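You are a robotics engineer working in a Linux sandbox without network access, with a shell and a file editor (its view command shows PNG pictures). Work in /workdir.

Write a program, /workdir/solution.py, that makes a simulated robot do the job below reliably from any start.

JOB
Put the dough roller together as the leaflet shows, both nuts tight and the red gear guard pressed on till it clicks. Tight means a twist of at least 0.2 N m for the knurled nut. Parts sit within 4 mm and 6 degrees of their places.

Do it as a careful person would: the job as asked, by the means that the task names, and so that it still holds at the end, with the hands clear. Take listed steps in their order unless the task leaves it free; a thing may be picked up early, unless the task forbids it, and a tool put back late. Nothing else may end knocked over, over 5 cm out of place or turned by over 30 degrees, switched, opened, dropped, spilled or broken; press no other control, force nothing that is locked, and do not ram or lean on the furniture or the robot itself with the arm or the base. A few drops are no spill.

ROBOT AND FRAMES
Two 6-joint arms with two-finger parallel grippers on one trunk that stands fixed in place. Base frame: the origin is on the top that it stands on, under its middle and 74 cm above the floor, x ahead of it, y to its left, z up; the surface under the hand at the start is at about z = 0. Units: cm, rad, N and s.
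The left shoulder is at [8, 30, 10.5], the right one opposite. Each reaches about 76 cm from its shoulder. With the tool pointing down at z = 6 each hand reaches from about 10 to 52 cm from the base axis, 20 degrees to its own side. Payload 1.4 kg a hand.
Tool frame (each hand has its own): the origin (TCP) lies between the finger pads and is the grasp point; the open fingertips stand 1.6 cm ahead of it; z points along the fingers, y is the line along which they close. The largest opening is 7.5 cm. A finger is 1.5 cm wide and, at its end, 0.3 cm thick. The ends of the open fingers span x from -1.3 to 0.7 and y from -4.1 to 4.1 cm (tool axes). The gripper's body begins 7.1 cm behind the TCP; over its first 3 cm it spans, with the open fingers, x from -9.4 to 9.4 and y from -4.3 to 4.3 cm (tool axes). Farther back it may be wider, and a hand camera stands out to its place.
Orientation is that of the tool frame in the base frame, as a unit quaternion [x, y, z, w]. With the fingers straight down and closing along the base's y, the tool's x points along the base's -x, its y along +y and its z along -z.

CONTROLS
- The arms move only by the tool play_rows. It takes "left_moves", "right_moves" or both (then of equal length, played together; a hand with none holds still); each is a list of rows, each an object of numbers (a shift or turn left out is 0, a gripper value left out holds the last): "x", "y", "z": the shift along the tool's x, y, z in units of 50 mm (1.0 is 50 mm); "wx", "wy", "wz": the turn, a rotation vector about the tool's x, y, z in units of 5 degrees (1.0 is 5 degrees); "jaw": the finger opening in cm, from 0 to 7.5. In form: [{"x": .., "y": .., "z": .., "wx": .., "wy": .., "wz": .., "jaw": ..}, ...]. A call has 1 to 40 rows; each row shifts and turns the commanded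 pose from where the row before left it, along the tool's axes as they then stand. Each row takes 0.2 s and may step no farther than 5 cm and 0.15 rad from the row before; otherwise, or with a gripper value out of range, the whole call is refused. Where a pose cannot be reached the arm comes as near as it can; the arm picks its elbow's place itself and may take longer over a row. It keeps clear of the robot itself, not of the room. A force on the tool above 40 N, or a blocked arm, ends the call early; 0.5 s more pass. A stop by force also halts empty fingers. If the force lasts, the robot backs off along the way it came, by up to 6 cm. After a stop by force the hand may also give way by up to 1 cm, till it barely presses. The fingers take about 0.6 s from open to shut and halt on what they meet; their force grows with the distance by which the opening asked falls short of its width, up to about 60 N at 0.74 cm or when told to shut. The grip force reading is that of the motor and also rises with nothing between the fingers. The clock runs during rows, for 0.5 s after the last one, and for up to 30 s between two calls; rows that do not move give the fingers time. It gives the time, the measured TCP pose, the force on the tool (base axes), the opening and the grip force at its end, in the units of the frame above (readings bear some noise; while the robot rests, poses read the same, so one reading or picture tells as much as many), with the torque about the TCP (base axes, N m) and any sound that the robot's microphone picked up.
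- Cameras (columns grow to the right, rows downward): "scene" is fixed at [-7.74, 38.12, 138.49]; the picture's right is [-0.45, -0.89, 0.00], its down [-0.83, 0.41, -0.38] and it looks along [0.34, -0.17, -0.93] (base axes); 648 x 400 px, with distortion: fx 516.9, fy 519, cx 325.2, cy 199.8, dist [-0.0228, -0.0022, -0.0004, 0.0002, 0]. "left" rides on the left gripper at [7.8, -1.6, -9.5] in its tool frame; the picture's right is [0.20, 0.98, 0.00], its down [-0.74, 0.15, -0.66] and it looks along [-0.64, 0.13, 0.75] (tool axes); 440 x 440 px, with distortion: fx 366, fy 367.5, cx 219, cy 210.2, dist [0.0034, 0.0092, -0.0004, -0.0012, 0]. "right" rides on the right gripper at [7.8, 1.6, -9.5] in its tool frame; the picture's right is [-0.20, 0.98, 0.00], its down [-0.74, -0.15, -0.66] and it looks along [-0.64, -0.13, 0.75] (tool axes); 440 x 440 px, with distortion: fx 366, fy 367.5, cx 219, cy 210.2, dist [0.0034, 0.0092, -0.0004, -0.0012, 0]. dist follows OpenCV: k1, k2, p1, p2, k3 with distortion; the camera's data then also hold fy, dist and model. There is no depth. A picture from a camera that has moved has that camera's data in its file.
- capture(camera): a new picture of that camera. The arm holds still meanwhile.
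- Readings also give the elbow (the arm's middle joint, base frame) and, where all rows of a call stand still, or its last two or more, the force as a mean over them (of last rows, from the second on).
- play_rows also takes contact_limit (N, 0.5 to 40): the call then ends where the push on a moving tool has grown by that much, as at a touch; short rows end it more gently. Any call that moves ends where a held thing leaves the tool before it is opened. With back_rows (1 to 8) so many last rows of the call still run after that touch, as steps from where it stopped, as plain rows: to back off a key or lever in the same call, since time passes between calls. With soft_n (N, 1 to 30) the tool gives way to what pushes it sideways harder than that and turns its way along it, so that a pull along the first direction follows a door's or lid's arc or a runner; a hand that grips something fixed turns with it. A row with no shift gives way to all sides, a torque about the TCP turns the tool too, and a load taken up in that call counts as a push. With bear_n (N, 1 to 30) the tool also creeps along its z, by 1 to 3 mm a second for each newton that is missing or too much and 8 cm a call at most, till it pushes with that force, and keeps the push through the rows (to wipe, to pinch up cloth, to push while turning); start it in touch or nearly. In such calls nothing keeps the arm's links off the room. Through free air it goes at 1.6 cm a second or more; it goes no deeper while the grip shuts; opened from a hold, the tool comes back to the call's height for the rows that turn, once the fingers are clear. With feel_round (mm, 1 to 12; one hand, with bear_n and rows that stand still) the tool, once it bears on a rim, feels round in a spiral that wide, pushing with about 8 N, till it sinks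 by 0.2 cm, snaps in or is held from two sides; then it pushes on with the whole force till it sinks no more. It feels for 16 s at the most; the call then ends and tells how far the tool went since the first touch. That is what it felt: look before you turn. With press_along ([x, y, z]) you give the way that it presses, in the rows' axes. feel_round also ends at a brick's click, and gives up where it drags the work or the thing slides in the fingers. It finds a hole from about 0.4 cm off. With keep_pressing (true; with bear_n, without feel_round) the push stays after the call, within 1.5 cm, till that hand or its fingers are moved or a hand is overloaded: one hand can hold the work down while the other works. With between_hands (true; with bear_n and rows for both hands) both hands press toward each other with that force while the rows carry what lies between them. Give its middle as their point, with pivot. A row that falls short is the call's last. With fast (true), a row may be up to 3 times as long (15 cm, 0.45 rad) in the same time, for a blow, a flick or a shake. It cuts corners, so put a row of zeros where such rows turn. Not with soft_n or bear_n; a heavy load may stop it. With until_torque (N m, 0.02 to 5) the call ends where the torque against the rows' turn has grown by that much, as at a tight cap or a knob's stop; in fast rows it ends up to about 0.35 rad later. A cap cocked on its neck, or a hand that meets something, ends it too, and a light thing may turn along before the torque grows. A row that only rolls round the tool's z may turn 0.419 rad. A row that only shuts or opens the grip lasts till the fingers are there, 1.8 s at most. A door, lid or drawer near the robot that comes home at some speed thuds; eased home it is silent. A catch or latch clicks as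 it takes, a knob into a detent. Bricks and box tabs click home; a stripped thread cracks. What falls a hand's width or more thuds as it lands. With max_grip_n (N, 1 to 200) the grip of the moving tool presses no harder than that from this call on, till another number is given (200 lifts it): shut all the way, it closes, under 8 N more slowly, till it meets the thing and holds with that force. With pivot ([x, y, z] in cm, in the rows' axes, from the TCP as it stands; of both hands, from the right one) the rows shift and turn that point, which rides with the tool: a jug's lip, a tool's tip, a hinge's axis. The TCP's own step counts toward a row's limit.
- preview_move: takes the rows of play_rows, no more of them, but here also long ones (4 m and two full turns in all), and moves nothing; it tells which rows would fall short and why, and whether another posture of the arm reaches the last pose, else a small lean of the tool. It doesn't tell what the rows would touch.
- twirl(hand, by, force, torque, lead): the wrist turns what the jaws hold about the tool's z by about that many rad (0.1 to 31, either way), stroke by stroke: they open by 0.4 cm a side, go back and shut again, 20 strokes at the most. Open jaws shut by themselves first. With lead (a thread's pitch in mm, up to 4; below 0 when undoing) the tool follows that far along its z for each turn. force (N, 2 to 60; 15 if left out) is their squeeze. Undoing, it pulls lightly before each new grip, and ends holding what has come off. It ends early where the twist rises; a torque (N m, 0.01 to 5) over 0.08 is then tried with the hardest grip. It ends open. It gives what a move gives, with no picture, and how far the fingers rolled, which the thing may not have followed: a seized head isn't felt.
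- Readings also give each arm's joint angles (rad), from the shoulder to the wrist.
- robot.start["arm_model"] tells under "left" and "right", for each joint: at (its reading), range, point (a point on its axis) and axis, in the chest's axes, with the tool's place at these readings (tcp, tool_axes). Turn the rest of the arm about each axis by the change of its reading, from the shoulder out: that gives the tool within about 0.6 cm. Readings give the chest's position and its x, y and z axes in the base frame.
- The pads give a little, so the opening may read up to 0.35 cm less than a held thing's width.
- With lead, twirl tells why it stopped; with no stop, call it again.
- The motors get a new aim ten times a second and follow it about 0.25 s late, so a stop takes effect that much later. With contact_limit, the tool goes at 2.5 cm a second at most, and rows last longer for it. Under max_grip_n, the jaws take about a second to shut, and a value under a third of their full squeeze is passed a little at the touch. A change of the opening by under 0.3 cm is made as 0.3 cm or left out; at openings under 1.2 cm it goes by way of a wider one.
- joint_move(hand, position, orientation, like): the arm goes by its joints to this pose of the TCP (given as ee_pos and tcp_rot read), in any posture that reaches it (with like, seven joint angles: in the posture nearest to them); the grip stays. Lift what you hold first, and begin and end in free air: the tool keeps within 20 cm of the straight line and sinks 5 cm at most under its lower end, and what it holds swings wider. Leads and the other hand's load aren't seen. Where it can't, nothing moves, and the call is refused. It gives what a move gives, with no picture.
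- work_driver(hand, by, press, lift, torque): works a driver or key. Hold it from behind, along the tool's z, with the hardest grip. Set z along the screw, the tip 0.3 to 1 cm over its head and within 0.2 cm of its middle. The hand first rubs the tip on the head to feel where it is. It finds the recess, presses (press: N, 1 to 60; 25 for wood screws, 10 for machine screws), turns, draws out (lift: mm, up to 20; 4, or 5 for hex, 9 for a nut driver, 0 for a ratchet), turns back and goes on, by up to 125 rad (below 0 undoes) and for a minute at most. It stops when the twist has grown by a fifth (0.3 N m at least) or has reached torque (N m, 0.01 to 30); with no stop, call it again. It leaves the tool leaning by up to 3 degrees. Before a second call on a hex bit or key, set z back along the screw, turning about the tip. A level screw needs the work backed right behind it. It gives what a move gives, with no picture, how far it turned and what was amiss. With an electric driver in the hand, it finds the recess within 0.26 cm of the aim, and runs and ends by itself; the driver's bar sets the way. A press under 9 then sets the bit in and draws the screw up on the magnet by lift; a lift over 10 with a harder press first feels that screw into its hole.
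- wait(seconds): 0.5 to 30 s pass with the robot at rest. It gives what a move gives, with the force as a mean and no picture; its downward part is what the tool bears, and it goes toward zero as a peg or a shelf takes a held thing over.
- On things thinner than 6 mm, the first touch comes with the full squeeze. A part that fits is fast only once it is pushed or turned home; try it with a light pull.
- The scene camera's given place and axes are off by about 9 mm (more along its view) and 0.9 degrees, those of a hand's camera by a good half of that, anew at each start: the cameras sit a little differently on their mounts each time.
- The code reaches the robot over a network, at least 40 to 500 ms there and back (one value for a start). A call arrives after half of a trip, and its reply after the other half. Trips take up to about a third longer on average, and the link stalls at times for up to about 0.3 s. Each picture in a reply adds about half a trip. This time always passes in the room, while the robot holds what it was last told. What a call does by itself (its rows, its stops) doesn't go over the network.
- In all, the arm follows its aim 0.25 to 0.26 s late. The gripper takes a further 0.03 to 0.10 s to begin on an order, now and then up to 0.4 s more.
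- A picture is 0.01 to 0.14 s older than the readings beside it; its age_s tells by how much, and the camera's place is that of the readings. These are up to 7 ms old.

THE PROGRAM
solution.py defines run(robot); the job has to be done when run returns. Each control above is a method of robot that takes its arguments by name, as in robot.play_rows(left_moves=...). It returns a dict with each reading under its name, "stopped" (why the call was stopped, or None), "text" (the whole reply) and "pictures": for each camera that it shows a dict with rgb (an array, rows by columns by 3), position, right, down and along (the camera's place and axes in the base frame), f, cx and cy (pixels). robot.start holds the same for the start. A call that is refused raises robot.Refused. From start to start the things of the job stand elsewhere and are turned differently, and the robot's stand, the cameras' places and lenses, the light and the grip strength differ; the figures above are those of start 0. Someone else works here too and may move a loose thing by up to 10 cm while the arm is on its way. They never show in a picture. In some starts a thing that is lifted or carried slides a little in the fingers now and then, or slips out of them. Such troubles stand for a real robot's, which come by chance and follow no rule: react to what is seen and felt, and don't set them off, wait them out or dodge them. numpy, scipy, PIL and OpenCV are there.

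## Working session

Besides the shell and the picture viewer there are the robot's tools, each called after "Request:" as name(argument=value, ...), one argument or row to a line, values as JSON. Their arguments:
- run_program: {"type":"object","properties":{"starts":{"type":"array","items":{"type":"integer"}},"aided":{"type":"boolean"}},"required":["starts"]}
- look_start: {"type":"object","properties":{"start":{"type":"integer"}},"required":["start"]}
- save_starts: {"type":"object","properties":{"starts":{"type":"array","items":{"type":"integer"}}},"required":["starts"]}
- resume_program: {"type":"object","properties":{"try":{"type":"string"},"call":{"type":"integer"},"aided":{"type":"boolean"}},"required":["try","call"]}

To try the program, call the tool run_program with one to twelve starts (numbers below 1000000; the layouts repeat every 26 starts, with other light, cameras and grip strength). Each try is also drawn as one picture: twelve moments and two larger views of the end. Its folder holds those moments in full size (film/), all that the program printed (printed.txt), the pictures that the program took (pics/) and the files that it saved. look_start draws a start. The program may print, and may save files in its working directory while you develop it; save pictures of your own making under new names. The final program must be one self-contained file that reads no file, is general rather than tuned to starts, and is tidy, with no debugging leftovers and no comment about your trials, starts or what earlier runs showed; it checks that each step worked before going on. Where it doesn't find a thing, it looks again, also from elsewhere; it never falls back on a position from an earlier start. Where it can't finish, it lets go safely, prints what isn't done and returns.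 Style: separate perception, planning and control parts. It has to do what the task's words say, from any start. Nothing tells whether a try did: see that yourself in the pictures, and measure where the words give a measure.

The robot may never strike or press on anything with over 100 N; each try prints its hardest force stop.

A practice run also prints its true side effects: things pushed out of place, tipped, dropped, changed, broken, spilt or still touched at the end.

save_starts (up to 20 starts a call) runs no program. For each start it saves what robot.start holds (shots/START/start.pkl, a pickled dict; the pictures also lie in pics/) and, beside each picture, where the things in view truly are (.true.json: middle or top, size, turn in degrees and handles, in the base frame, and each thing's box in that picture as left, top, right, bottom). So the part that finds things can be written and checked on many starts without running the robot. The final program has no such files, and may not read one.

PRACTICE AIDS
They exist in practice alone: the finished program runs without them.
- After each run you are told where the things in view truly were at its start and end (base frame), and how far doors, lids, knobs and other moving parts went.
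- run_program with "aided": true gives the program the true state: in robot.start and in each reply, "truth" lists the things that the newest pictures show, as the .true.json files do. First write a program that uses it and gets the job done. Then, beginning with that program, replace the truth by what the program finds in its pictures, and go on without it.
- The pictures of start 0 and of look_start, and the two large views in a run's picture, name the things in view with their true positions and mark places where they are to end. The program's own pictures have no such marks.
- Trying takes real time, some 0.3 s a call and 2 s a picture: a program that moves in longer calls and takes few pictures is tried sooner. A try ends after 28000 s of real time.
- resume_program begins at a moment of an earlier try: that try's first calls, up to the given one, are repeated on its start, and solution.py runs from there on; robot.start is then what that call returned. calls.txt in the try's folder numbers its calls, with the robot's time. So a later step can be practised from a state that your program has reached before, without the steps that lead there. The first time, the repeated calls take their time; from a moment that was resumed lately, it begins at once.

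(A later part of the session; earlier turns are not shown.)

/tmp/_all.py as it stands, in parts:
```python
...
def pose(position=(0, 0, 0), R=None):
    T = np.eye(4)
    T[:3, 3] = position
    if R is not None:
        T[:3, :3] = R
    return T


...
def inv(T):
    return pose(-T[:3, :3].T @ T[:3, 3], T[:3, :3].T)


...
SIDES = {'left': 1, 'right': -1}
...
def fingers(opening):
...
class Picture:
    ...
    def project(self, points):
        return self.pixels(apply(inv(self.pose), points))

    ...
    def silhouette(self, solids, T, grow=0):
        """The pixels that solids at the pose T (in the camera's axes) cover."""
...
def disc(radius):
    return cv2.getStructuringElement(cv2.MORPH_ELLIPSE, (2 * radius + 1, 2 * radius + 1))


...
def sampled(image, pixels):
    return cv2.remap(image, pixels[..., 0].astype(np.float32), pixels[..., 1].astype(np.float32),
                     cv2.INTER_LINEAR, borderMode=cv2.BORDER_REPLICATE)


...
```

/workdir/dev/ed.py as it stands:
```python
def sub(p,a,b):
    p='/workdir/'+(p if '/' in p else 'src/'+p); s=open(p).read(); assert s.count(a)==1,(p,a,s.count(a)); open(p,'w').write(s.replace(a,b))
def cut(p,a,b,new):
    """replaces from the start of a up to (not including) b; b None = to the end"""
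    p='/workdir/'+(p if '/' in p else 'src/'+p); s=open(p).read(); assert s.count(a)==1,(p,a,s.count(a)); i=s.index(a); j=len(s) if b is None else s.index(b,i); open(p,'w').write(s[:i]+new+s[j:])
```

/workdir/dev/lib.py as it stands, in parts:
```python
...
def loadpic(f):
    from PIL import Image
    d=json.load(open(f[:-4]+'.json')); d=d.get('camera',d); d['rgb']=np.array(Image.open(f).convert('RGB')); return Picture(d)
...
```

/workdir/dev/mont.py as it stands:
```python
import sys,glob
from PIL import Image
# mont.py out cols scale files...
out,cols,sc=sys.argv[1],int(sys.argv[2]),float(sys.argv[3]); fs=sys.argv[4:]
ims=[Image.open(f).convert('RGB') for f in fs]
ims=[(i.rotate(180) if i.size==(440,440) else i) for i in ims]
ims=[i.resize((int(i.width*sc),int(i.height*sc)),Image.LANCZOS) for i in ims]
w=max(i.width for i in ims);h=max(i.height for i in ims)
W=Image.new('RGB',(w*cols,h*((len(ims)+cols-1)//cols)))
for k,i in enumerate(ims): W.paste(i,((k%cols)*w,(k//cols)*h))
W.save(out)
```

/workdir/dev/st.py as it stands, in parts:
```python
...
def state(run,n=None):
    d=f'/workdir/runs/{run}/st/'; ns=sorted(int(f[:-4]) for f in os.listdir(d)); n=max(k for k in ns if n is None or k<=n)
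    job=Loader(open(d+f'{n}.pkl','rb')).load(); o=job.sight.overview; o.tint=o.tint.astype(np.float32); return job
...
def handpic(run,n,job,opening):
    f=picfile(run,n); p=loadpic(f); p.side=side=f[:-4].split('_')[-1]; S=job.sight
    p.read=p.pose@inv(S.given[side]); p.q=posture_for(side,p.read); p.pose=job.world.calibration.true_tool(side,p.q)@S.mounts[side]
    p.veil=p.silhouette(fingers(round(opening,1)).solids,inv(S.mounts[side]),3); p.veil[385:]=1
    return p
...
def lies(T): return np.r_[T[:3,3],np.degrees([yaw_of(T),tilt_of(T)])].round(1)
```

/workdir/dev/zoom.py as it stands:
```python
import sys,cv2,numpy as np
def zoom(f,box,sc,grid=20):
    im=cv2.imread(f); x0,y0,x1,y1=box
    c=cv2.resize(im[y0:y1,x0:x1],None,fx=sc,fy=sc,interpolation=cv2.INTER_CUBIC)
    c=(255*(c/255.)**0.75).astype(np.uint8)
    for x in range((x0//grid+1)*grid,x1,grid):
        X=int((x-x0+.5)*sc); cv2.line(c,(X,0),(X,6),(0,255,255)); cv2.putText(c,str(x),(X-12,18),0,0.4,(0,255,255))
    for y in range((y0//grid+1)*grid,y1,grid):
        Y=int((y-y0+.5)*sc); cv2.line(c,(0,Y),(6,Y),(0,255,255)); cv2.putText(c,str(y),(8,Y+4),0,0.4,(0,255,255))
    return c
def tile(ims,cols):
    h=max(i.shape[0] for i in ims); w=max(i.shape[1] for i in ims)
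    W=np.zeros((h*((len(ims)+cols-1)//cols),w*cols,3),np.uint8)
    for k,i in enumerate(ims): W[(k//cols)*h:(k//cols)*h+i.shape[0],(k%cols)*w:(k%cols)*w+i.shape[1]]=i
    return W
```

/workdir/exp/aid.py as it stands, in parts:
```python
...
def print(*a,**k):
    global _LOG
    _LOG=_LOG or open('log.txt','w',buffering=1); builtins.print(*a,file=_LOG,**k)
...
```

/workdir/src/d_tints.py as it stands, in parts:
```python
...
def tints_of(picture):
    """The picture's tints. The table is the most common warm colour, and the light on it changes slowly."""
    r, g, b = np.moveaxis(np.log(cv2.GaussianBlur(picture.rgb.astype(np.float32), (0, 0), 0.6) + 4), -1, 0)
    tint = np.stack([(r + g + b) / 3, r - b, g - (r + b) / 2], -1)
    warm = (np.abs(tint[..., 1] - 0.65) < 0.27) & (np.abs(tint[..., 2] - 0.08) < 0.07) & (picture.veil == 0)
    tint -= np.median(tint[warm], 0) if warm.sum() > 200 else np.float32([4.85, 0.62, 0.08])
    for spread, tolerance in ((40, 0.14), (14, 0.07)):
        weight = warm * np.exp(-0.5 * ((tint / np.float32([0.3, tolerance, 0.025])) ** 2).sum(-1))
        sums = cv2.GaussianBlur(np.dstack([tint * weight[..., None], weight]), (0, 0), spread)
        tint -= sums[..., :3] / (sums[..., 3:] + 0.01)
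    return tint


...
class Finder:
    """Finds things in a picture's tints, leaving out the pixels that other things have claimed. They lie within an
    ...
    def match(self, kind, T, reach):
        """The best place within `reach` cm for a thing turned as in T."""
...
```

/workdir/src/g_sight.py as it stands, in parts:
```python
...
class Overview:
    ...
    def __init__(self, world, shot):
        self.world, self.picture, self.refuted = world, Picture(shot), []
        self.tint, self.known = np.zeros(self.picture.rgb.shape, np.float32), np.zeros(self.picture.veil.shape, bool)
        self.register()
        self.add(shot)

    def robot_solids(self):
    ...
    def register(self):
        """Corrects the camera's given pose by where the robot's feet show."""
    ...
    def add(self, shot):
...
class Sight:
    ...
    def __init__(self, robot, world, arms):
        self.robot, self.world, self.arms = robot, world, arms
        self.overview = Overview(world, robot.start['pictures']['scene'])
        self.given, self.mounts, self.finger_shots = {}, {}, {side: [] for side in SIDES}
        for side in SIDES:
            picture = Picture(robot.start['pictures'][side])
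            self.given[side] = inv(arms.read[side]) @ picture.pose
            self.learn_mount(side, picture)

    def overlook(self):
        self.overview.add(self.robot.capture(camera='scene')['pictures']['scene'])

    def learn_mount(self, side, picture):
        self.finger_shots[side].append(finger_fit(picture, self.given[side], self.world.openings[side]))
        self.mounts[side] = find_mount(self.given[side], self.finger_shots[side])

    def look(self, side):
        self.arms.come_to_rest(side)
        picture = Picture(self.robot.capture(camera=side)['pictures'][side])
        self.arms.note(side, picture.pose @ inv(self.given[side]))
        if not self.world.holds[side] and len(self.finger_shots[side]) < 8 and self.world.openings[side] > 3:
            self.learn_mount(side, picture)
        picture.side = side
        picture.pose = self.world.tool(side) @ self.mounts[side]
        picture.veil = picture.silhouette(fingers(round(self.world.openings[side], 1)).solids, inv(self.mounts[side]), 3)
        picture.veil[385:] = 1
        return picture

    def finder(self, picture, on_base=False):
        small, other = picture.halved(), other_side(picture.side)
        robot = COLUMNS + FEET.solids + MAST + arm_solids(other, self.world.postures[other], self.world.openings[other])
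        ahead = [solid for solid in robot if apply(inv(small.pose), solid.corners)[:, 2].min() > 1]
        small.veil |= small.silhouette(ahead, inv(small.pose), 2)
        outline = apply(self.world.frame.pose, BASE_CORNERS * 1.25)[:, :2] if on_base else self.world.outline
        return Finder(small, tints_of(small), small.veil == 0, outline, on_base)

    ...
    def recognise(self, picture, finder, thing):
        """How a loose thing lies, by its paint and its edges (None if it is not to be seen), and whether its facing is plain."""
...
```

View /tmp/m.png

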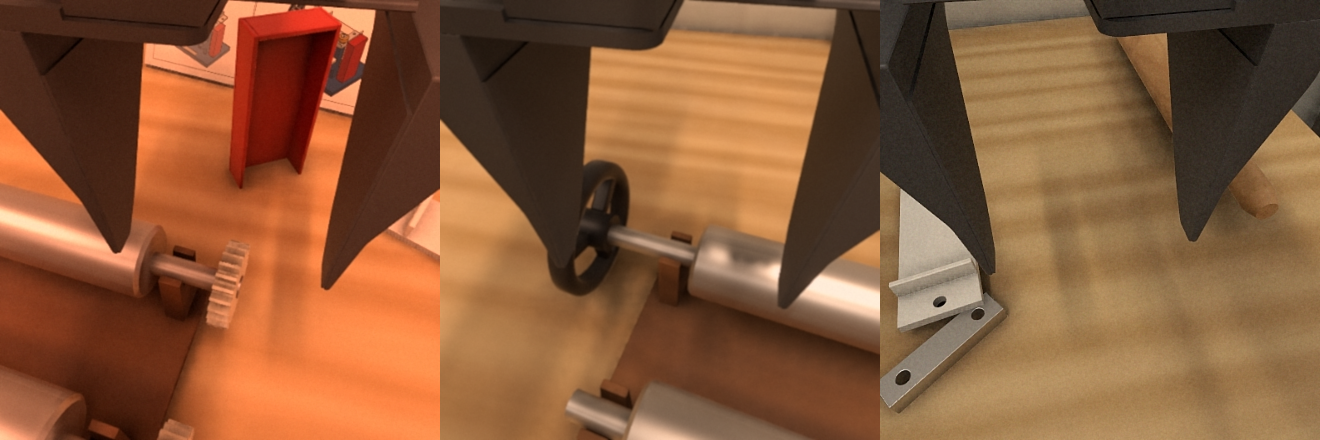

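```bash
cd /workdir/dev && grep -n "tints_of" ../src/*.py ../exp/aid.py *.py | grep -v "^_t" | cut -c1-160; cat ed.py; sed -n 30,60p lib.py; cat > _t3.py <<'E'
from st import *
def logt(p):
    r,g,b=np.moveaxis(np.log(cv2.GaussianBlur(p.rgb.astype(np.float32),(0,0),0.6)+4),-1,0)
    return np.stack([(r+g+b)/3,r-b,g-(r+b)/2],-1)
def mode(t):
    H,e=np.histogramdd(t[:,1:],bins=(np.arange(-0.2,1.8,0.03),np.arange(-0.25,0.35,0.01)))
    H=cv2.GaussianBlur(H,(0,0),1)
    i,j=np.unravel_index(H.argmax(),H.shape)
    sel=(np.abs(t[:,1]-e[0][i]-.015)<0.06)&(np.abs(t[:,2]-e[1][j]-.005)<0.02)
    return np.median(t[sel],0)
rows=[]
for d in sorted(glob.glob('/workdir/shots/*')):
    p=loadpic(d+'/pics/000_scene.png'); t=logt(p)
    o=[]
    for xs,ys in(((5,45),(-20,20)),((0,40),(-45,45)),((0,30),(-22,22)),((-2,12),(-20,20))):
        g=np.array([(x,y,0) for x in np.arange(*xs,.5) for y in np.arange(*ys,.5)]); uv=p.project(g).round().astype(int); uv=uv[(uv>=0).all(1)&(uv<p.size).all(1)]
        s=t[uv[:,1],uv[:,0]]
        if not o: m=mode(s)
        o+=list(np.median(s,0)-m)[1:]
    rows.append(o)
print(np.percentile(rows,[0,10,50,90,100],axis=0))
E
python _t3.py
```

```text
../src/d_tints.py:23:def tints_of(picture):
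../src/g_sight.py:40:        self.tint[fresh], self.known[fresh] = tints_of(picture)[fresh], True
../src/g_sight.py:113:        return Finder(small, tints_of(small), small.veil == 0, outline, on_base)
h1.py:8:        s=p.halved(); F=Finder(s,tints_of(s),s.veil==0,out); seen=F.match(kind,th.pose,0).seen
s7.py:9:        p.pose=p.true; p.veil=veil(p); t=tints_of(p)
s8.py:5:    p.pose=p.true; p.veil=veil(p); t=tints_of(p); F=Finder(p,t,p.veil==0,table_outline(p,t,p.veil==0))
s9.py:4:p.pose=p.true; p.veil=veil(p); t=tints_of(p); F=Finder(p,t,p.veil==0,table_outline(p,t,p.veil==0))
def sub(p,a,b):
    p='/workdir/'+(p if '/' in p else 'src/'+p); s=open(p).read(); assert s.count(a)==1,(p,a,s.count(a)); open(p,'w').write(s.replace(a,b))
def cut(p,a,b,new):
    """replaces from the start of a up to (not including) b; b None = to the end"""
    p='/workdir/'+(p if '/' in p else 'src/'+p); s=open(p).read(); assert s.count(a)==1,(p,a,s.count(a)); i=s.index(a); j=len(s) if b is None else s.index(b,i); open(p,'w').write(s[:i]+new+s[j:])
    uv=p.pixels(apply(T,sh.corners)); c=(uv.min(0)+uv.max(0))/2; r=min(p.size.min()/2,np.ptp(uv,axis=0).max()/2+pad); c=np.clip(c,r,p.size-r)
    return draw(p,items if items is not None else [(sh,T)],size/(2*r),(c[0]-r,c[1]-r,c[0]+r,c[1]+r))[:size,:size]
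def bundle(make,par,free,views,blurs,psig=0.3):
    """views: [pic,T,T0,trust]"""
    p0=dict(par)
    for sig in blurs:
        sh=make(par); dP=np.stack([(make({**par,k:par[k]+1e-4},sh).points-sh.points)/1e-4 for k in free],-1)
        vis=[EdgeFitter(v[0],sh).in_view(v[1]) for v in views]
        for _ in range(2):
            m=len(free); A=np.eye(m)/psig**2; b=np.array([p0[k]-par[k] for k in free])/psig**2; back=[]
            for (p,T,T0,L),i in zip(views,vis):
                f=EdgeFitter(p,sh); uv,n=f.layout(T,i); d,w=f.offsets(uv,n,sig); J=f.jacobian(T,i,n); Jp=np.einsum('nk,nkm->nm',J[:,:3],dP[i]); W=w/sig**2/4
                H=J.T@(J*W[:,None])+L; C=J.T@(Jp*W[:,None]); g=J.T@(W*d)+L@step_to(T,T0); Hi=np.linalg.inv(H)
                A+=Jp.T@(Jp*W[:,None])-C.T@Hi@C; b+=Jp.T@(W*d)-C.T@Hi@g; back.append((Hi,C,g,w.mean()))
            x=np.linalg.solve(A,b)
            for k,v in zip(free,x): par[k]+=v
            for v,(Hi,C,g,_) in zip(views,back): v[1]=nudged(v[1],Hi@(g-C@x))
            sh=make(par,sh)
    sd=np.sqrt(np.diag(np.linalg.inv(A)))
    print(' '.join(f'{k}={par[k]:.3f}({s:.3f})' for k,s in zip(free,sd))); print('support',np.percentile([b[3] for b in back],[0,25,50,100]).round(2),len(back))
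    return par
def loadpic(f):
    from PIL import Image
    d=json.load(open(f[:-4]+'.json')); d=d.get('camera',d); d['rgb']=np.array(Image.open(f).convert('RGB')); return Picture(d)
def brief(T): return np.r_[T[:3,3],np.degrees(rotvec(T[:3,:3]))]
[[-0.053 -0.043 -0.047 -0.015 -0.145 -0.063 -0.047 -0.007]
 [-0.021 -0.004 -0.044 -0.01  -0.029 -0.005 -0.028 -0.004]
 [-0.008 -0.002 -0.026 -0.005 -0.012 -0.002 -0.016 -0.002]
 [ 0.004 -0.    -0.018 -0.003 -0.002 -0.    -0.009 -0.   ]
 [ 0.013  0.    -0.014 -0.002  0.002  0.    -0.002  0.001]]
```

View /workdir/runs/038_start135/pics/000_scene.png

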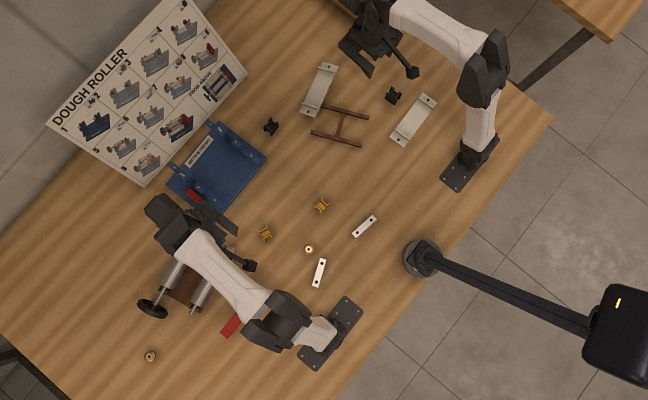

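```bash
cd /workdir/dev && cat > _e.py <<'E'
from ed import *
cut('d_tints.py','def tints_of(picture):',"    for spread, tolerance in ((40, 0.14)",'''def colours_of(picture):
    r, g, b = np.moveaxis(np.log(cv2.GaussianBlur(picture.rgb.astype(np.float32), (0, 0), 0.6) + 4), -1, 0)
    return np.stack([(r + g + b) / 3, r - b, g - (r + b) / 2], -1)


def table_by_place(picture):
    """The table's colour as a camera from above has it: the most of what lies before the robot is bare."""
    return np.median(sampled(colours_of(picture), picture.project(np.mgrid[0:40, -45:45, 0:1].T[0])), (0, 1))


def table_by_fingers(picture, fingers_show):
    """The table's colour as a hand's camera has it, by how it shows the grey of the fingers."""
    return np.median(colours_of(picture)[cv2.erode(fingers_show, disc(8)) > 0], 0) + np.float32([1.0, 0.32, 0.07])


def tints_of(picture, table):
    """The picture's tints. `table` is about the colour that the table has in it, and the light on it changes slowly."""
    tint = colours_of(picture) - table
    alike = (np.abs(tint[..., 1]) < 0.27) & (np.abs(tint[..., 2]) < 0.07) & (picture.veil == 0)
    tint -= np.median(tint[alike], 0) if alike.sum() > 200 else 0
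''')
sub('d_tints.py','weight = warm * np.exp','weight = alike * np.exp')
sub('g_sight.py','''        self.register()
        self.add(shot)
''','''        self.table = table_by_place(self.picture)
        self.register()
        self.add(shot)
''')
sub('g_sight.py','tints_of(picture)[fresh], True','tints_of(picture, self.table)[fresh], True')
sub('g_sight.py','self.given, self.mounts, self.finger_shots = {}, {}, {side: [] for side in SIDES}','self.given, self.mounts, self.tables, self.finger_shots = {}, {}, {}, {side: [] for side in SIDES}')
sub('g_sight.py','''            self.learn_mount(side, picture)

    def overlook''','''            self.learn_mount(side, picture)
            self.tables[side] = table_by_fingers(picture, self.fingers_in(picture, side))

    def fingers_in(self, picture, side, grow=0):
        return picture.silhouette(fingers(round(self.world.openings[side], 1)).solids, inv(self.mounts[side]), grow)

    def overlook''')
sub('g_sight.py',"picture.veil = picture.silhouette(fingers(round(self.world.openings[side], 1)).solids, inv(self.mounts[side]), 3)","picture.veil = self.fingers_in(picture, side, 3)")
sub('g_sight.py',"Finder(small, tints_of(small), small.veil","Finder(small, tints_of(small, self.tables[picture.side]), small.veil")
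E
python _e.py && cat > _t.py <<'E'
from st import *
job=state('038_start80',5); S=job.sight
S.tables={s:table_by_fingers(loadpic(f'/workdir/runs/038_start80/pics/000_{s}.png'),S.fingers_in(loadpic(f'/workdir/runs/038_start80/pics/000_{s}.png'),s)) for s in SIDES}
print(S.tables, table_by_place(loadpic('/workdir/runs/038_start80/pics/000_scene.png')))
for n,kind,xy in((14,'short bearing',(10.7,-16.9)),(16,'short bearing',(10.7,-16.9)),(134,'plate',(49.8,11.7)),(136,'plate',(49.8,11.7))):
    p=handpic('038_start80',n,job,7.5)
    th=min((t for t in job.world.things if t.kind.name==kind),key=lambda t:np.linalg.norm(t.pose[:2,3]-xy))
    F=S.finder(p); T,f=S.recognise(p,F,th); print(n,p.side,None if T is None else (lies(T),F.match(th.kind,T,0.1).quality))
E
python _t.py
```

```text
{'left': array([ 4.771,  1.351, -0.013], dtype=float32), 'right': array([4.817, 0.663, 0.087], dtype=float32)} [4.829 0.645 0.071]
14 left (array([ 10.4, -18.7,   0.6, -11.3,   3.1]), np.float32(3.3467717))
16 left (array([ 10.8, -18.3,   0.6, 168.7,   1.9]), np.float32(3.7229965))
134 left (array([50.6, 12.1,  0.4, 64.1,  1.8]), np.float32(2.194512))
136 left (array([50.8, 11.7,  0.5, 64.3,  2.2]), np.float32(2.4177837))
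```

```bash
cd /workdir && grep -n "carry nut" runs/038_start135/log.txt | head; awk '/carry nut/{c++} c>=1' runs/038_start135/log.txt | cut -c1-190 | head -90
```

```text
355:== #331 t758 carry nut left cost 7.0 final from [  24.4   16.5    0.  -173.6    0.4] to [ 59.3  23.1  12.4 172.1   0. ] grip [  1.    0.    2.  169.1   0.  -61.6] 2.7
388:== #366 t833 carry nut left cost 7.1 final from [  37.8   64.4    0.1 -134.5    0.8] to [ 59.3  23.1  12.4 171.9   0. ] grip [  1.    0.    2.  169.1   0.  -61.6] 2.7
== #331 t758 carry nut left cost 7.0 final from [  24.4   16.5    0.  -173.6    0.4] to [ 59.3  23.1  12.4 172.1   0. ] grip [  1.    0.    2.  169.1   0.  -61.6] 2.7
  #333 thing nut True 0.75/357 [  24.7   16.7    0.1 -173.6    0.5]
  #336 l {'max_grip_n': 200}  [23.62, 17.55, 1.44] F [-0.3, 0.2, 0.4] M [0.01, 0.02, -0.01] o 2.55 
  #338 held True 0.59/259 [  0.47   0.     1.98 169.04   0.   -61.84]
  #340 held True 0.62/230 [  0.77  -0.06   1.56 169.31   0.07 -60.76]
     off z14.2 [0.07 0.8  1.66] 0.7deg frame 0.60/86 F [-4.   0.1 -1.2]
  #342 held True 0.62/227 [  0.77  -0.06   1.56 169.31   0.07 -60.76]
     off z14.2 [0.06 0.02 0.18] 0.2deg frame 0.37/54 F [ 2.1 -0.6  1.5]
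  #343 tap 
  #344 held True 0.58/227 [  0.77  -0.06   1.56 169.31   0.07 -60.76]
     off z13.0 [-0.05 -0.57  0.43] 1.3deg frame 0.48/13 F [-2.8  0.  -1.3]
  #345 l {'contact_limit': 8} STOP:row 3 (left hand): touch [59.25, 22.93, 14.42] F [-1.8, 0.2, -0.1] M [0.01, -0.02, 0.02] o 2.55 
  #346 l {'contact_limit': 8} STOP:row 3 (left hand): touch [59.22, 22.88, 14.43] F [-2.1, 0.3, -1.8] M [-0.03, -0.03, -0.01] o 2.55 
  #347 held True 0.59/228 [  0.77  -0.06   1.56 169.31   0.07 -60.76]
     off z13.0 [-0.15 -0.63  0.41] 0.5deg frame 0.58/12 F [-2.1  0.3 -1.8]
  #350 l {}  [59.78, 22.44, 14.61] F [-2.1, 0.2, -0.5] M [0.03, 0.0, 0.03] o 3.55 {'heard': 'thud'}
  #352 r {'seconds': 1.2}  [18.29, -56.34, 23.55] F [0.0, 0.1, 0.1] M [0.02, 0.03, 0.01] o 3.22 
  #353 frame l 0.50/179 [57.1 15.9 -0.  92.1  0.3]
  #353 thing nut False 0.19/358 [59.3 23.1 13.  92.1  0.3]
     off_seat None
  #355 frame l 0.61/298 [56.9 16.  -0.1 92.1  0.7]
  #355 thing nut False 0.16/335 [59.3 23.2 12.9 92.1  0.7]
     off_seat None
  #357 frame l 0.60/225 [56.9 16.2 -0.  92.3  1.2]
  #357 thing nut False 0.16/343 [59.3 23.4 12.9 92.3  1.2]
     off_seat None
  #357 - nut [59.3 23.4 12.9 92.3  1.2]
Setback: the nut is not to be seen on the frame
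  #357 free_hands False
SAVED 359 t816 cpu 168
  #362 frame l 0.62/391 [57.1 15.9 -0.1 91.9  0.2]
  #364 frame l 0.63/351 [57.  15.8 -0.1 91.9  0.2]
  #366 recognise nut True 0.77/335  [37.8 64.4  0.1  5.5  0.8] 
== #366 t833 carry nut left cost 7.1 final from [  37.8   64.4    0.1 -134.5    0.8] to [ 59.3  23.1  12.4 171.9   0. ] grip [  1.    0.    2.  169.1   0.  -61.6] 2.7
  #368 thing nut True 0.74/355 [  38.1   64.2    0.2 -134.5    1.3]
  #371 l {'max_grip_n': 200}  [37.67, 62.61, 1.71] F [-0.4, -1.2, 0.9] M [0.02, -0.04, 0.02] o 2.57 
  #372 felt miss [-0.24 -0.22 -1.04] [-0.4  0.3 -1.7]
  #373 held True 0.61/268 [  0.96  -0.     1.73 169.12   0.35 -59.81]
  #375 held True 0.61/268 [  0.96  -0.     1.73 169.12   0.35 -59.81]
     off z14.2 [0.15 0.08 1.51] 1.2deg frame 0.60/34 F [-4.   1.2 -2.9]
  #377 held True 0.60/267 [  0.96  -0.     1.73 169.12   0.35 -59.81]
     off z14.2 [-0.08  0.05 -0.2 ] 0.2deg frame 0.52/15 F [-0.1  0.  -0.1]
  #378 tap 
  #379 held True 0.61/267 [  0.96  -0.     1.73 169.12   0.35 -59.81]
     off z13.0 [-0.08 -0.25  0.98] 1.1deg frame 0.54/16 F [ 5.4 -1.2  5.5]
  #380 tap 
  #381 held True 0.61/267 [  0.96  -0.     1.73 169.12   0.35 -59.81]
     off z13.0 [-0.03 -0.23  0.97] 1.4deg frame 0.48/14 F [ 1.7 -0.1  3. ]
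  #382 tap 0.6
  #383 held True 0.61/269 [  0.96  -0.     1.73 169.12   0.35 -59.81]
     off z13.0 [-0.05  0.    1.01] 1.7deg frame 0.43/15 F [-2.5  0.3  0.4]
  #384 tap 
  #385 held True 0.59/267 [  0.96  -0.     1.73 169.12   0.35 -59.81]
     off z13.0 [-0.06 -0.    0.98] 1.1deg frame 0.52/13 F [ 3.6 -0.5  4.7]
  #386 tap 
  #387 held True 0.61/267 [  0.96  -0.     1.73 169.12   0.35 -59.81]
     off z13.0 [ 0.06 -0.26  1.  ] 1.2deg frame 0.67/17 F [ 3.5 -0.6  3.2]
  #388 tap 0.6
  #389 held True 0.61/278 [  0.98  -0.06   1.72 169.63   0.32 -58.54]
     off z13.0 [0.1  0.46 0.22] 0.9deg frame 0.00/0 F [-1.9 -0.4 -0.9]
  #394 r {'seconds': 1.2}  [18.29, -56.34, 23.55] F [-0.4, 0.2, -0.3] M [0.01, 0.04, 0.02] o 3.22 
  #395 frame l 0.43/183 [57.2 15.9 -0.  91.9  0.5]
  #395 thing nut True 0.70/359 [59.5 23.1 13.  91.9  0.4]
     off_seat [-0.1 -0.1  0.7 -0.   0.1]
SAVED 395 t903 cpu 181
== #396 t903 tighten left 18
  #399 frame l 0.76/28 [57.1 15.9  0.  91.9  0. ]
  #399 thing nut True 0.55/335 [59.  22.8 13.1 91.9  0.7]
     off_seat [-0.3  0.3  0.7  0.   0.7]
  #400 l {'max_grip_n': 40}  [58.05, 22.29, 13.95] F [2.6, 0.2, -0.1] M [0.05, 0.11, -0.01] o 2.61 
  #401 l {'until_torque': 0.33}  [58.51, 23.71, 14.01] F [-6.0, -0.3, -4.7] M [0.04, -0.14, 0.08] o 2.61 
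  #402 l {'max_grip_n': 200}  [58.58, 23.54, 14.34] F [0.4, 0.5, -0.2] M [0.05, -0.03, 0.05] o 3.71 
  #405 frame l 0.64/23 [57.1 15.9  0.  91.9  0. ]
  #405 thing nut True 0.59/308 [59.  22.9 13.  91.9  0.2]
     off_seat [-0.2  0.3  0.6 -0.   0.2]
  #406 l {'max_grip_n': 40}  [58.13, 22.29, 14.65] F [-1.7, 1.2, -0.4] M [-0.04, -0.04, -0.02] o 2.56 
  #407 l {'until_torque': 0.33}  [58.57, 23.58, 14.66] F [-9.2, -0.4, -0.3] M [-0.07, 0.0, 0.04] o 2.55 
  #408 l {'max_grip_n': 200}  [58.52, 23.46, 14.39] F [-1.8, -0.1, -1.3] M [0.03, -0.01, 0.01] o 3.65 
  #411 frame l 0.74/21 [57.1 15.9  0.  91.9  0. ]
  #411 thing nut True 0.61/300 [59.1 23.  13.  91.9  0.6]
     off_seat [-0.1  0.2  0.6  0.   0.6]
  #412 l {'max_grip_n': 40}  [58.02, 22.24, 14.33] F [-1.6, 1.2, -0.4] M [0.02, -0.08, -0.02] o 2.63 
  #413 l {'until_torque': 0.33}  [58.5, 23.75, 14.35] F [-7.7, -0.5, -1.0] M [0.12, -0.11, 0.1] o 2.63 
  #414 l {'max_grip_n': 200}  [58.5, 23.59, 14.41] F [-0.9, -0.6, 0.5] M [0.06, 0.01, 0.03] o 3.72 
  #417 frame l 0.69/21 [57.1 15.9  0.  91.9  0. ]
  #417 thing nut True 0.59/310 [59.1 23.  13.  91.9  0.1]
     off_seat [-0.1  0.3  0.6  0.   0.1]
  #418 l {'max_grip_n': 40}  [58.14, 22.33, 14.61] F [3.8, -1.0, 1.1] M [0.03, 0.02, -0.01] o 2.55 
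  #419 l {'until_torque': 0.33}  [58.56, 23.47, 14.58] F [-7.8, -2.9, -0.8] M [-0.1, -0.1, 0.06] o 2.55 
  #420 l {'max_grip_n': 200}  [58.57, 23.49, 14.56] F [-0.1, 0.0, 0.8] M [0.04, 0.0, 0.0] o 3.74 
```

```bash
cd /workdir && cat src/l_handler.py
```

```text
# ======================================================================================
# Control: handling the parts
# ======================================================================================

SEATED, ASTRAY = 0.42, 0.7
PLATE_SEATED, PLATE_ON_PINS = 0.65, 1.1
NUT_SQUEEZE, NUT_TWIST = 40, 0.33
CLIP_FORCES = (24, 26, 28, 30)
# Where each try aims, counted from where the pictures put the hole.
PROBES = ring(np.vstack([np.zeros((4, 2)), circle((0, 0), 0.16, 5)[[0, 2, 4, 1, 3]], circle((0, 0), -0.28, 7)[[0, 2, 4, 6, 1, 3, 5]]]), 2, 0)


class Handler:
    """Picks parts up, puts them down, fits them to the frame and makes them fast."""

    def __init__(self, world, arms, sight):
        self.world, self.arms, self.sight = world, arms, sight

    def hover(self, side, thing, grip):
        """Brings the open fingers over a part, and follows it until a picture shows it where it was thought to be.
        Returns the tool's pose for the grip."""
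        for _ in range(3):
            thought = thing.pose @ grip.pose
            self.arms.travel_to(side, backed_off(thought), widest_opening(self.world, side, thing, thought, grip.width))
            gone = self.sight.is_gone(side, thing)
            T, thing.exact = thing.pose @ grip.pose, False
            if gone:
                break
            if distance(thought, T)[0] < 1.5:
                if has_room(self.world, side, T, [thing]):
                    return T
                break
        raise Setback('the %s is not where the hand expects it' % thing.kind.name)

    def pick(self, hop):
        world, arms, side, grip, thing = self.world, self.arms, hop.side, hop.grip, hop.thing
        thing.pose = hop.start
        T, opening = self.hover(side, thing, grip), world.openings[side]
        arms.settle(side, arms.within_reach(side, backed_off(T, APPROACH - 0.3)))
        miss = arms.settle(side, arms.within_reach(side, T), 12)
        sunk = np.clip((world.tool(side) - T)[2, 3], 0, max(0, -thing.lowest))
        T = shifted(T, UP * sunk)
        if miss - sunk > 0.6:
            raise Setback('the fingers do not get round the %s' % thing.kind.name)
        if not arms.shut_on(side, grip.width):
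            arms.set_jaw(side, opening)
            raise Setback('the fingers missed the %s' % thing.kind.name)
        self.sight.overview.forget(thing)
        play = step_to(world.tool(side), T) * [1, 0, 1, 0, 1, 0]
        world.holds[side], thing.exact = Hold(thing, nudged(np.eye(4), play) @ inv(grip.pose), grip.width), True
        self.lift(side)
        if not self.sight.held_in(self.sight.look(side)):
            raise Setback('the %s does not sit well between the fingers' % thing.kind.name)

    def lift(self, side):
        """Lifts the held part clear of everything. If it does not come, lets go of it where it is."""
        thing = self.world.holds[side].thing
        T = self.arms.within_reach(side, shifted(self.world.tool(side), UP * lift_to_clear(self.world, thing)))
        if not self.arms.feel_to(side, T, 20):
            self.let_go(side)
            raise Setback('the %s does not come up' % thing.kind.name)

    def let_go(self, side):
        """Opens the fingers and draws them up clear of the part."""
        self.arms.unload(side)
        hold, self.world.holds[side] = self.world.holds[side], None
        hold.thing.exact = False
        self.sight.overview.forget(hold.thing)
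        self.arms.set_jaw(side, opened(hold.width, TIGHT_GAP))
        tips = apply(self.world.tool(side), fingers(3.0).corners)[:, 2].min()
        self.arms.rise(side, np.clip(hold.thing.extent[:, 2].max() - tips + 1, 2.2, 8))

    def put_down(self, side, place):
        hold = self.world.holds[side]
        self.arms.travel_to(side, shifted(place @ inv(hold.pose), UP * APPROACH))
        self.sight.held_in(self.sight.look(side))
        self.arms.glide(side, self.arms.within_reach(side, shifted(place @ inv(hold.pose), UP * 0.8)))
        self.lower(side, 2.1)

    def lower(self, side, depth):
        """Lowers the held part until it bears on something, and lets go of it."""
        thing = self.world.holds[side].thing
        self.arms.feel_to(side, self.arms.within_reach(side, shifted(self.world.tool(side), -UP * depth)), 6, 0.25)
        self.world.strayed[thing.kind] = thing.middle
        self.let_go(side)

    def misplacement(self, side, place):
        """Looks at the held part and the frame. Returns how the part is off a place in the frame's axes, as a shift
        and an angle, and the tool's pose that puts it there."""
        picture, hold = self.sight.look(side), self.world.holds[side]
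        self.sight.held_in(picture)
        frame, place = self.sight.frame_in(picture), shifted(place, hold.bias)
        T = self.arms.within_reach(side, frame @ place @ inv(hold.pose), (frame @ place)[:3, 3])
        return (inv(frame) @ hold.thing.pose - place)[:3, 3], distance(self.world.tool(side), T)[1], T

    def line_up(self, side, place):
        """Brings the held part to a free place in the frame's axes. Returns the tool's pose for that."""
        for _ in range(4):
            shift, angle, T = self.misplacement(side, place)
            if np.linalg.norm(shift[:2]) < 0.3 and abs(shift[2]) < 0.5 and angle < 1.2 * DEG:
                break
            self.arms.glide(side, T)
        return T

    def rejudge_distance(self, side, height):
        """A plate that bears on its pins but seems to stand higher is farther from the camera than it seems.
        Takes that into account, and returns whether it makes a difference."""
        hold = self.world.holds[side]
        change = np.clip(hold.bias[2] + height - PLATE_ON_PINS, 0, 0.7) - hold.bias[2]
        if hold.thing.kind is not PLATE or abs(change) < 0.2:
            return False
        sight = (inv(self.world.frame.pose) @ self.world.tool(side))[:3, :3] @ unit((self.sight.mounts[side] - hold.pose)[:3, 3] * [1, 0, 1])
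        hold.bias = (hold.bias[2] + change) * np.r_[sight[:2] / max(sight[2], 0.6), 1]
        return True

    def insert(self, side, start, place, overshoot):
        """Moves the held part from a free place in the frame's axes into a narrow one. Friction leaves the hand off its aim
        by the same amount whenever it comes the same way, so the miss of one try is made good in the next."""
        world, arms, hold, aim = self.world, self.arms, self.world.holds[side], None
        lead = (start - place)[:3, 3]
        back, way = unit(lead), -world.frame.pose[:3, :3] @ unit(lead)
        for attempt, probe in enumerate(PROBES):
            if aim is None:
                aim, length, held = self.line_up(side, start), np.linalg.norm(lead), hold.pose
            if not has_room(world, side, world.frame.pose @ shifted(place, 0.25 * back) @ inv(hold.pose)):
                raise Setback('the %s has shifted too far in the fingers' % hold.thing.kind.name)
            stir = 0.6 * (attempt % 3 == 2)
            stopped = arms.tap(side, shifted(aim, probe), way, 1.15, stir)
            shift, angle, T = self.misplacement(side, place)
            if SEATED < shift @ back < length - 0.65 and np.linalg.norm(np.cross(shift, back)) < ASTRAY:
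                arms.feel_to(side, shifted(T, way * overshoot), 8, 0.4)
                shift, angle, T = self.misplacement(side, place)
            left, (slid, swung) = shift @ back, distance(held, hold.pose)
            seated = left < (PLATE_SEATED - hold.bias[2] / 2 if hold.thing.kind is PLATE else SEATED)
            if np.linalg.norm(np.cross(shift, back)) > ASTRAY or not seated and (slid > 0.5 or max(swung, angle) > 3.5 * DEG):
                arms.feel_to(side, arms.within_reach(side, shifted(world.tool(side), way * (left - np.linalg.norm(lead)))), 15)
                aim = None
            elif seated:
                return
            elif not stopped and self.rejudge_distance(side, left):
                aim = None
            elif left < length - 0.65:
                length = left + 0.4
                aim = arms.within_reach(side, shifted(T, -way * length))
            elif not stir:
                here, there = hold.thing.pose, shifted(T @ hold.pose, probe - way * left)
                aim = shifted(turned(aim, here[:3, 3], yaw_of(there @ inv(here))), (there - here)[:3, 3])
        raise Setback('the %s does not go in' % hold.thing.kind.name)

    def clip_on(self, side, seat):
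        """Sets the held part right over its clip and presses it down until it clicks."""
        hold, above, forces = self.world.holds[side], shifted(seat, 0.35 * UP), list(CLIP_FORCES)
        aim = shifted(self.misplacement(side, above)[2], 0.35 * UP)
        for attempt in range(12):
            self.arms.tap(side, aim, -UP, 0.35)
            shift, angle, T = self.misplacement(side, above)
            if np.abs(shift[:2]).max() > ASTRAY or not forces:
                break
            aim = self.arms.within_reach(side, shifted(T, UP * shift[2]) @ inv(self.world.tool(side)) @ aim, hold.thing.pose[:3, 3])
            ready = np.abs(shift[:2]).max() < 0.13 and angle < 1.5 * DEG
            if shift[2] < 0.8 and (ready or attempt % 3 == 2) and self.arms.press_to_click(side, forces.pop(0)):
                return
        raise Setback('the %s does not click' % hold.thing.kind.name)

    def fit(self, hop):
        """Brings the held part along its way to its seat, and lets go of it there."""
        world, side, step, hold = self.world, hop.side, hop.step, self.world.holds[hop.side]
        seat = step.kind.twin_nearest(step.seat, inv(world.frame.pose) @ hop.goal)
        entries = [world.frame.pose @ shifted(seat, step.way[0] + UP * extra) @ inv(hold.pose) for extra in (1.2, 0.7, 0.2)]
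        self.arms.travel_to(side, next((T for T in entries if self.arms.reaches(side, T)), entries[-1]))
        passed = []
        try:
            for start, end in step.legs:
                passed.append(shifted(seat, start))
                self.insert(side, passed[-1], shifted(seat, end), 0.5 * (start is step.way[-1] and step.kind is not GUARD))
            if step.kind is NUT:
                self.start_thread(side, step)
            elif step.kind is GUARD:
                self.clip_on(side, seat)
        except Setback:
            for place in passed[::-1] if world.holds[side] else ():
                self.arms.feel_to(side, self.arms.within_reach(side, world.frame.pose @ place @ inv(hold.pose)), 15)
            raise
        world.set_in(step, hop.thing)
        self.let_go(side)

    def start_thread(self, side, step):
        """Gives the held nut, which sits on its stud's smooth tip, its first turn."""
        world = self.world
        tools, fine = circling(world, side, world.holds[side].thing, shifted(world.tool(side), -UP * 0.4), world.seat(step)[:3, 3])
        self.arms.through(side, tools[:np.r_[True, fine[1:], False].argmin()], pressing=True)

    def tighten(self, side, step, stroke):
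        """Turns a nut down, stroke by stroke, until it has reached its seat and its twist stops a stroke at once."""
        world, arms, nut, opening = self.world, self.arms, self.world.seated[step], opened(NUT_WIDTH, TIGHT_GAP + 0.2)
        arms.travel_to(side, backed_off(pose(nut.pose[:3, 3]) @ stroke[0], 2.2), opening)
        for _ in range(10 * 60 // len(stroke)):
            arms.glide(side, pose(nut.pose[:3, 3]) @ stroke[0])
            off = self.sight.off_seat(side, step, nut)
            if off is not None:
                world.slack[step] = np.clip(off[2, 3], 0, step.catch + 0.2)
            world.refresh()
            tools = pose(nut.pose[:3, 3]) @ stroke
            if not arms.shut_on(side, NUT_WIDTH, NUT_SQUEEZE):
                arms.set_jaw(side, opening, max_grip_n=200)
                world.lose(world.unseat(step))
                raise Lost('the nut is not on its stud')
            try:
                stopped = arms.through(side, tools[1:], until_torque=NUT_TWIST)
                reached = np.argmin([distance(T, world.tool(side))[1] for T in tools])
            finally:
                arms.set_jaw(side, opening, max_grip_n=200)
            if stopped and reached < 5 and world.slack[step] < 0.3:
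                del world.slack[step]
                return arms.rise(side, APPROACH)
            arms.through(side, tools[reached::-1])
        raise Setback('the nut does not get tight')
```

```bash
cd /workdir && ls runs/038_start135/ov | sort -n | awk '$1+0>=338 && $1+0<=395' | tr '\n' ' '; sed -n '/^34[3-9] /p;/^35[0-1] /p' runs/038_start135/calls.txt | cut -c1-200; cd dev; python mont.py /tmp/m.png 3 0.6 ../runs/038_start135/ov/{340,342,344,347,379,389}.jpg
```

```text
338.jpg 340.jpg 342.jpg 344.jpg 347.jpg 353.jpg 355.jpg 357.jpg 362.jpg 364.jpg 366.jpg 368.jpg 373.jpg 375.jpg 377.jpg 379.jpg 381.jpg 383.jpg 385.jpg 387.jpg 389.jpg 395.jpg 343 789.4 s play_rows
344 789.5 s capture
345 791.6 s play_rows
346 792.9 s play_rows
347 793.1 s capture
348 796.1 s play_rows
349 797.0 s play_rows
350 798.1 s play_rows
351 799.2 s play_rows
```

View /tmp/m.png

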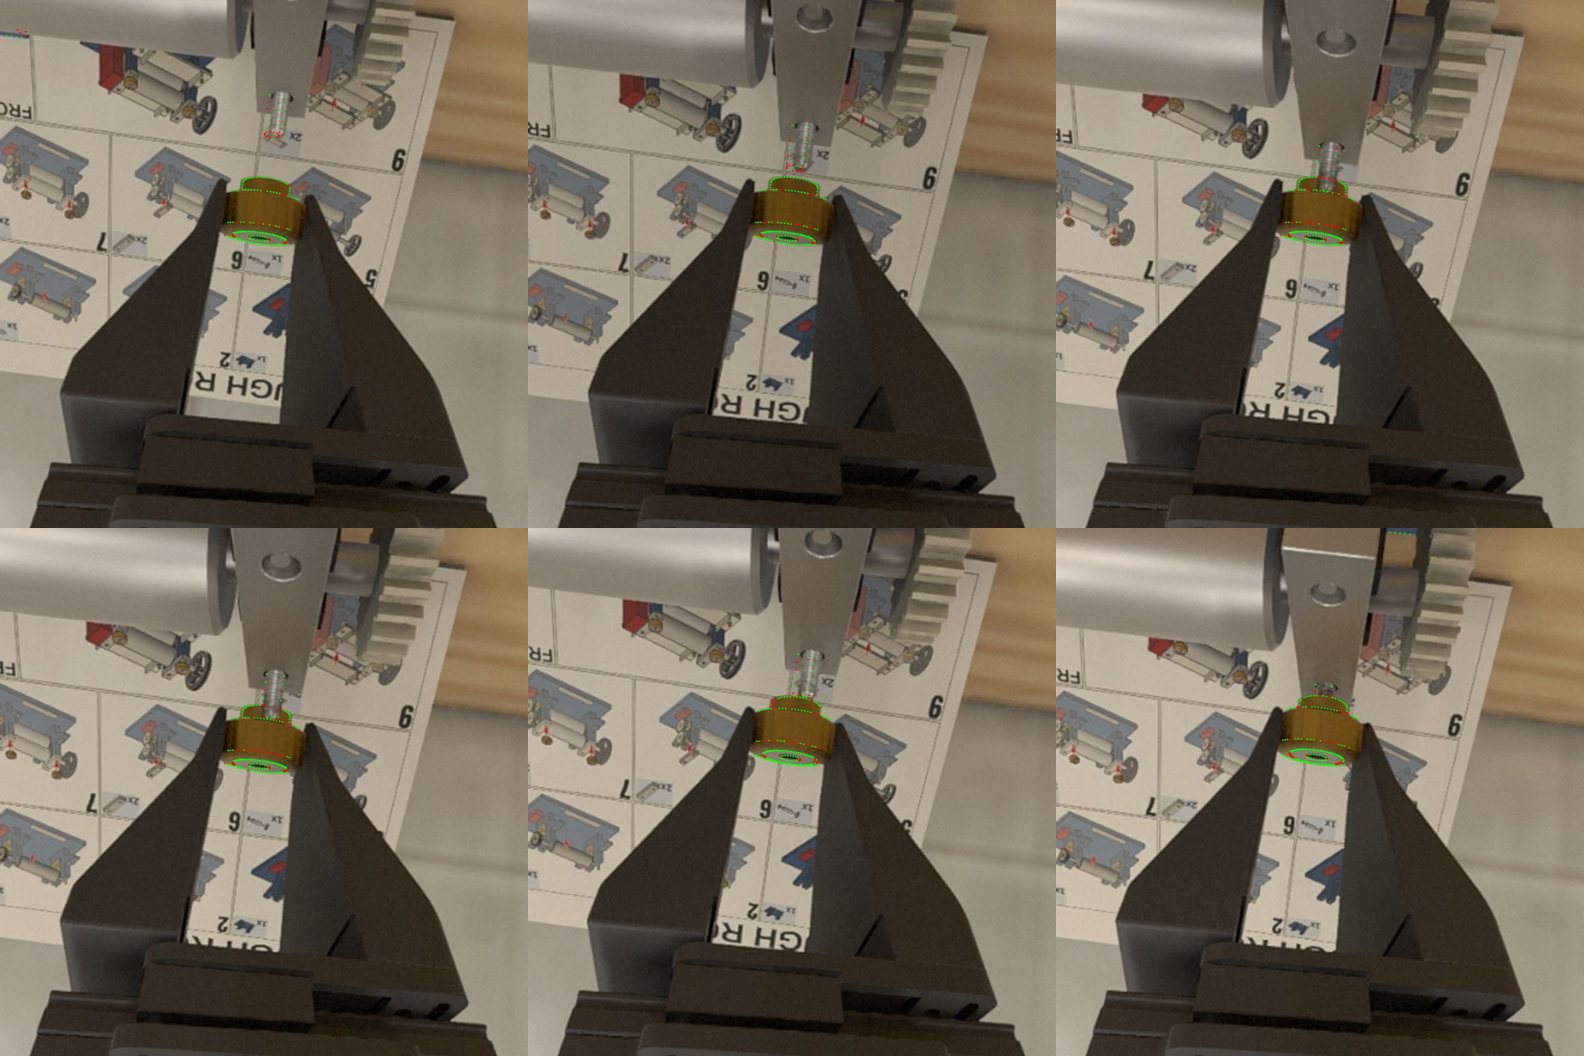

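```bash
cd /workdir && sed -n 95,246p src/a_geometry.py
```

```text
def yaw_of(T):
    return np.arctan2(T[1, 0], T[0, 0])


def tilt_of(T):
    return np.arccos(np.clip(T[2, 2], -1, 1))


def wrapped(angle, period=2 * np.pi):
    return (angle + period / 2) % period - period / 2


def unit(v):
    return v / np.maximum(np.linalg.norm(v, axis=-1, keepdims=True), 1e-12)


def orthonormal(M):
    U, _, V = np.linalg.svd(M)
    return U @ V


class Solid:
    """A convex body between two rings of corners; a smooth one has no edges along its side."""

    def __init__(self, low, high, paint, smooth=False):
        self.low, self.high = np.array(low, float), np.array(high, float)
        self.paint, self.smooth = paint, smooth
        self.corners = np.vstack([self.low, self.high])
        self.middle = self.corners.mean(0)
        self.radius = np.linalg.norm(self.corners - self.middle, axis=1).max()
        ahead_low, ahead_high = np.roll(self.low, -1, 0), np.roll(self.high, -1, 0)
        sides = np.cross(ahead_high - self.low, self.high - ahead_low)
        ends = [np.cross(ring, np.roll(ring, -1, 0)).sum(0) for ring in (self.low, self.high)]
        anchors = np.vstack([(self.low + ahead_high) / 2, self.low[:1], self.high[:1]])
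        normals = unit(np.vstack([sides] + ends))
        self.normals = normals * np.sign(((anchors - self.middle) * normals).sum(1))[:, None]
        self.offsets = (self.corners @ self.normals.T).max(0)

    def depth(self, points):
        """How far the points lie outside (below 0: inside)."""
        return (points @ self.normals.T - self.offsets).max(-1)

    def entry(self, eye, rays):
        """The multiple of each ray at which it enters, or infinity."""
        gap = self.offsets - self.normals @ eye
        rate = rays @ self.normals.T
        rate = np.where(np.abs(rate) < 1e-12, 1e-12, rate)
        t = gap / rate
        enter = np.where(rate < 0, t, -np.inf).max(1)
        leave = np.where(rate > 0, t, np.inf).min(1)
        return np.where((enter < leave) & (leave > 0), enter, np.inf)

    def moved(self, T):
        return Solid(apply(T, self.low), apply(T, self.high), self.paint, self.smooth)


def ring(outline, axis, at):
    return np.insert(np.array(outline, float), axis, at, axis=1)


def prism(outline, axis, start, end, paint):
    return Solid(ring(outline, axis, start), ring(outline, axis, end), paint)


def box(xs, ys, zs, paint):
    return prism([(xs[0], ys[0]), (xs[1], ys[0]), (xs[1], ys[1]), (xs[0], ys[1])], 2, *zs, paint)


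def circle(centre, radius, sides=24):
    a = np.arange(sides) * 2 * np.pi / sides
    return np.array(centre) + radius * np.c_[np.cos(a), np.sin(a)]


def rod(centre, radius, axis, start, end, paint, end_radius=None, sides=24):
    return Solid(ring(circle(centre, radius, sides), axis, start),
                 ring(circle(centre, end_radius or radius, sides), axis, end), paint, smooth=True)


class Shape:
    """A rigid body made of convex solids, with points spread along the edges that a picture shows."""

    def __init__(self, solids, marks=(), spacing=0.15, like=None):
        self.solids = solids
        self.corners = np.vstack([s.corners for s in solids])
        self.low, self.high = self.corners.min(0), self.corners.max(0)
        self.middle = (self.low + self.high) / 2
        self.radius = np.linalg.norm(self.corners - self.middle, axis=1).max()
        starts, ends, sides, drawn = [], [], [], []
        for s in solids:
            count = len(s.low)
            starts += [s.low, s.high, s.low]
            ends += [np.roll(s.low, -1, 0), np.roll(s.high, -1, 0), s.high]
            beside = np.stack([np.roll(s.normals[:count], 1, 0), s.normals[:count]], 1)
            sides += [np.zeros((2 * count, 2, 3)), beside * s.smooth]
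            drawn += [False] * (3 * count)
        for outline in marks:
            starts.append(outline)
            ends.append(np.roll(outline, -1, 0))
            sides.append(np.zeros((len(outline), 2, 3)))
            drawn += [True] * len(outline)
        starts, ends, sides = np.vstack(starts), np.vstack(ends), np.vstack(sides)
        spans = ends - starts
        if like is None:
            counts = np.maximum(1, np.round(np.linalg.norm(spans, axis=1) / spacing)).astype(int)
            edge = np.repeat(np.arange(len(counts)), counts)
            share = np.concatenate([(np.arange(n) + 0.5) / n for n in counts])
            true = np.array(drawn)[edge] | self._on_edge(
                starts[edge] + share[:, None] * spans[edge], unit(spans[edge]), sides[edge].any((1, 2)))
            self.edge, self.share = edge[true], share[true]
        else:
            self.edge, self.share = like.edge, like.share
        self.points = starts[self.edge] + self.share[:, None] * spans[self.edge]
        self.tangents = unit(spans[self.edge])
        self.sides = sides[self.edge]
        self.smooth = self.sides.any((1, 2))

    def _on_edge(self, points, tangents, smooth):
        """False where an edge of one solid is buried in the body or lies in a flat face of it."""
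        u = unit(np.cross(tangents, [0.31, 0.57, 0.76]))
        v = np.cross(tangents, u)
        inside = np.zeros(len(points), int)
        for a in np.arange(16) * np.pi / 8:
            inside += self.depth(points + 0.01 * (np.cos(a) * u + np.sin(a) * v)) < 0
        return (inside < 15) & (smooth | (inside != 8))

    def depth(self, points):
        return np.min([s.depth(points) for s in self.solids], 0)

    def cast(self, eye, rays):
        """For each ray from the eye, the multiple at which it meets the body, and which solid it meets."""
        nearest, which = np.full(len(rays), np.inf), np.full(len(rays), -1)
        ways = unit(rays)
        for k, s in enumerate(self.solids):
            to = s.middle - eye
            near = np.flatnonzero(to @ to - (ways @ to) ** 2 < s.radius ** 2)
            if len(near):
                t = s.entry(eye, rays[near])
                closer = t < nearest[near]
                nearest[near[closer]], which[near[closer]] = t[closer], k
        return nearest, which

    def hides(self, eye, points, slack=0.0):
        rays = points - eye
        return self.cast(eye, rays)[0] < 1 - slack / np.linalg.norm(rays, axis=1)

    def seen_from(self, eye):
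        """The indices of the edge points that the body itself leaves in view."""
        facing = np.einsum('nij,nj->ni', self.sides, self.points - eye)
        index = np.flatnonzero(~self.smooth | (facing[:, 0] * facing[:, 1] < 0))
        return index[~self.hides(eye, self.points[index], 0.05)]
```

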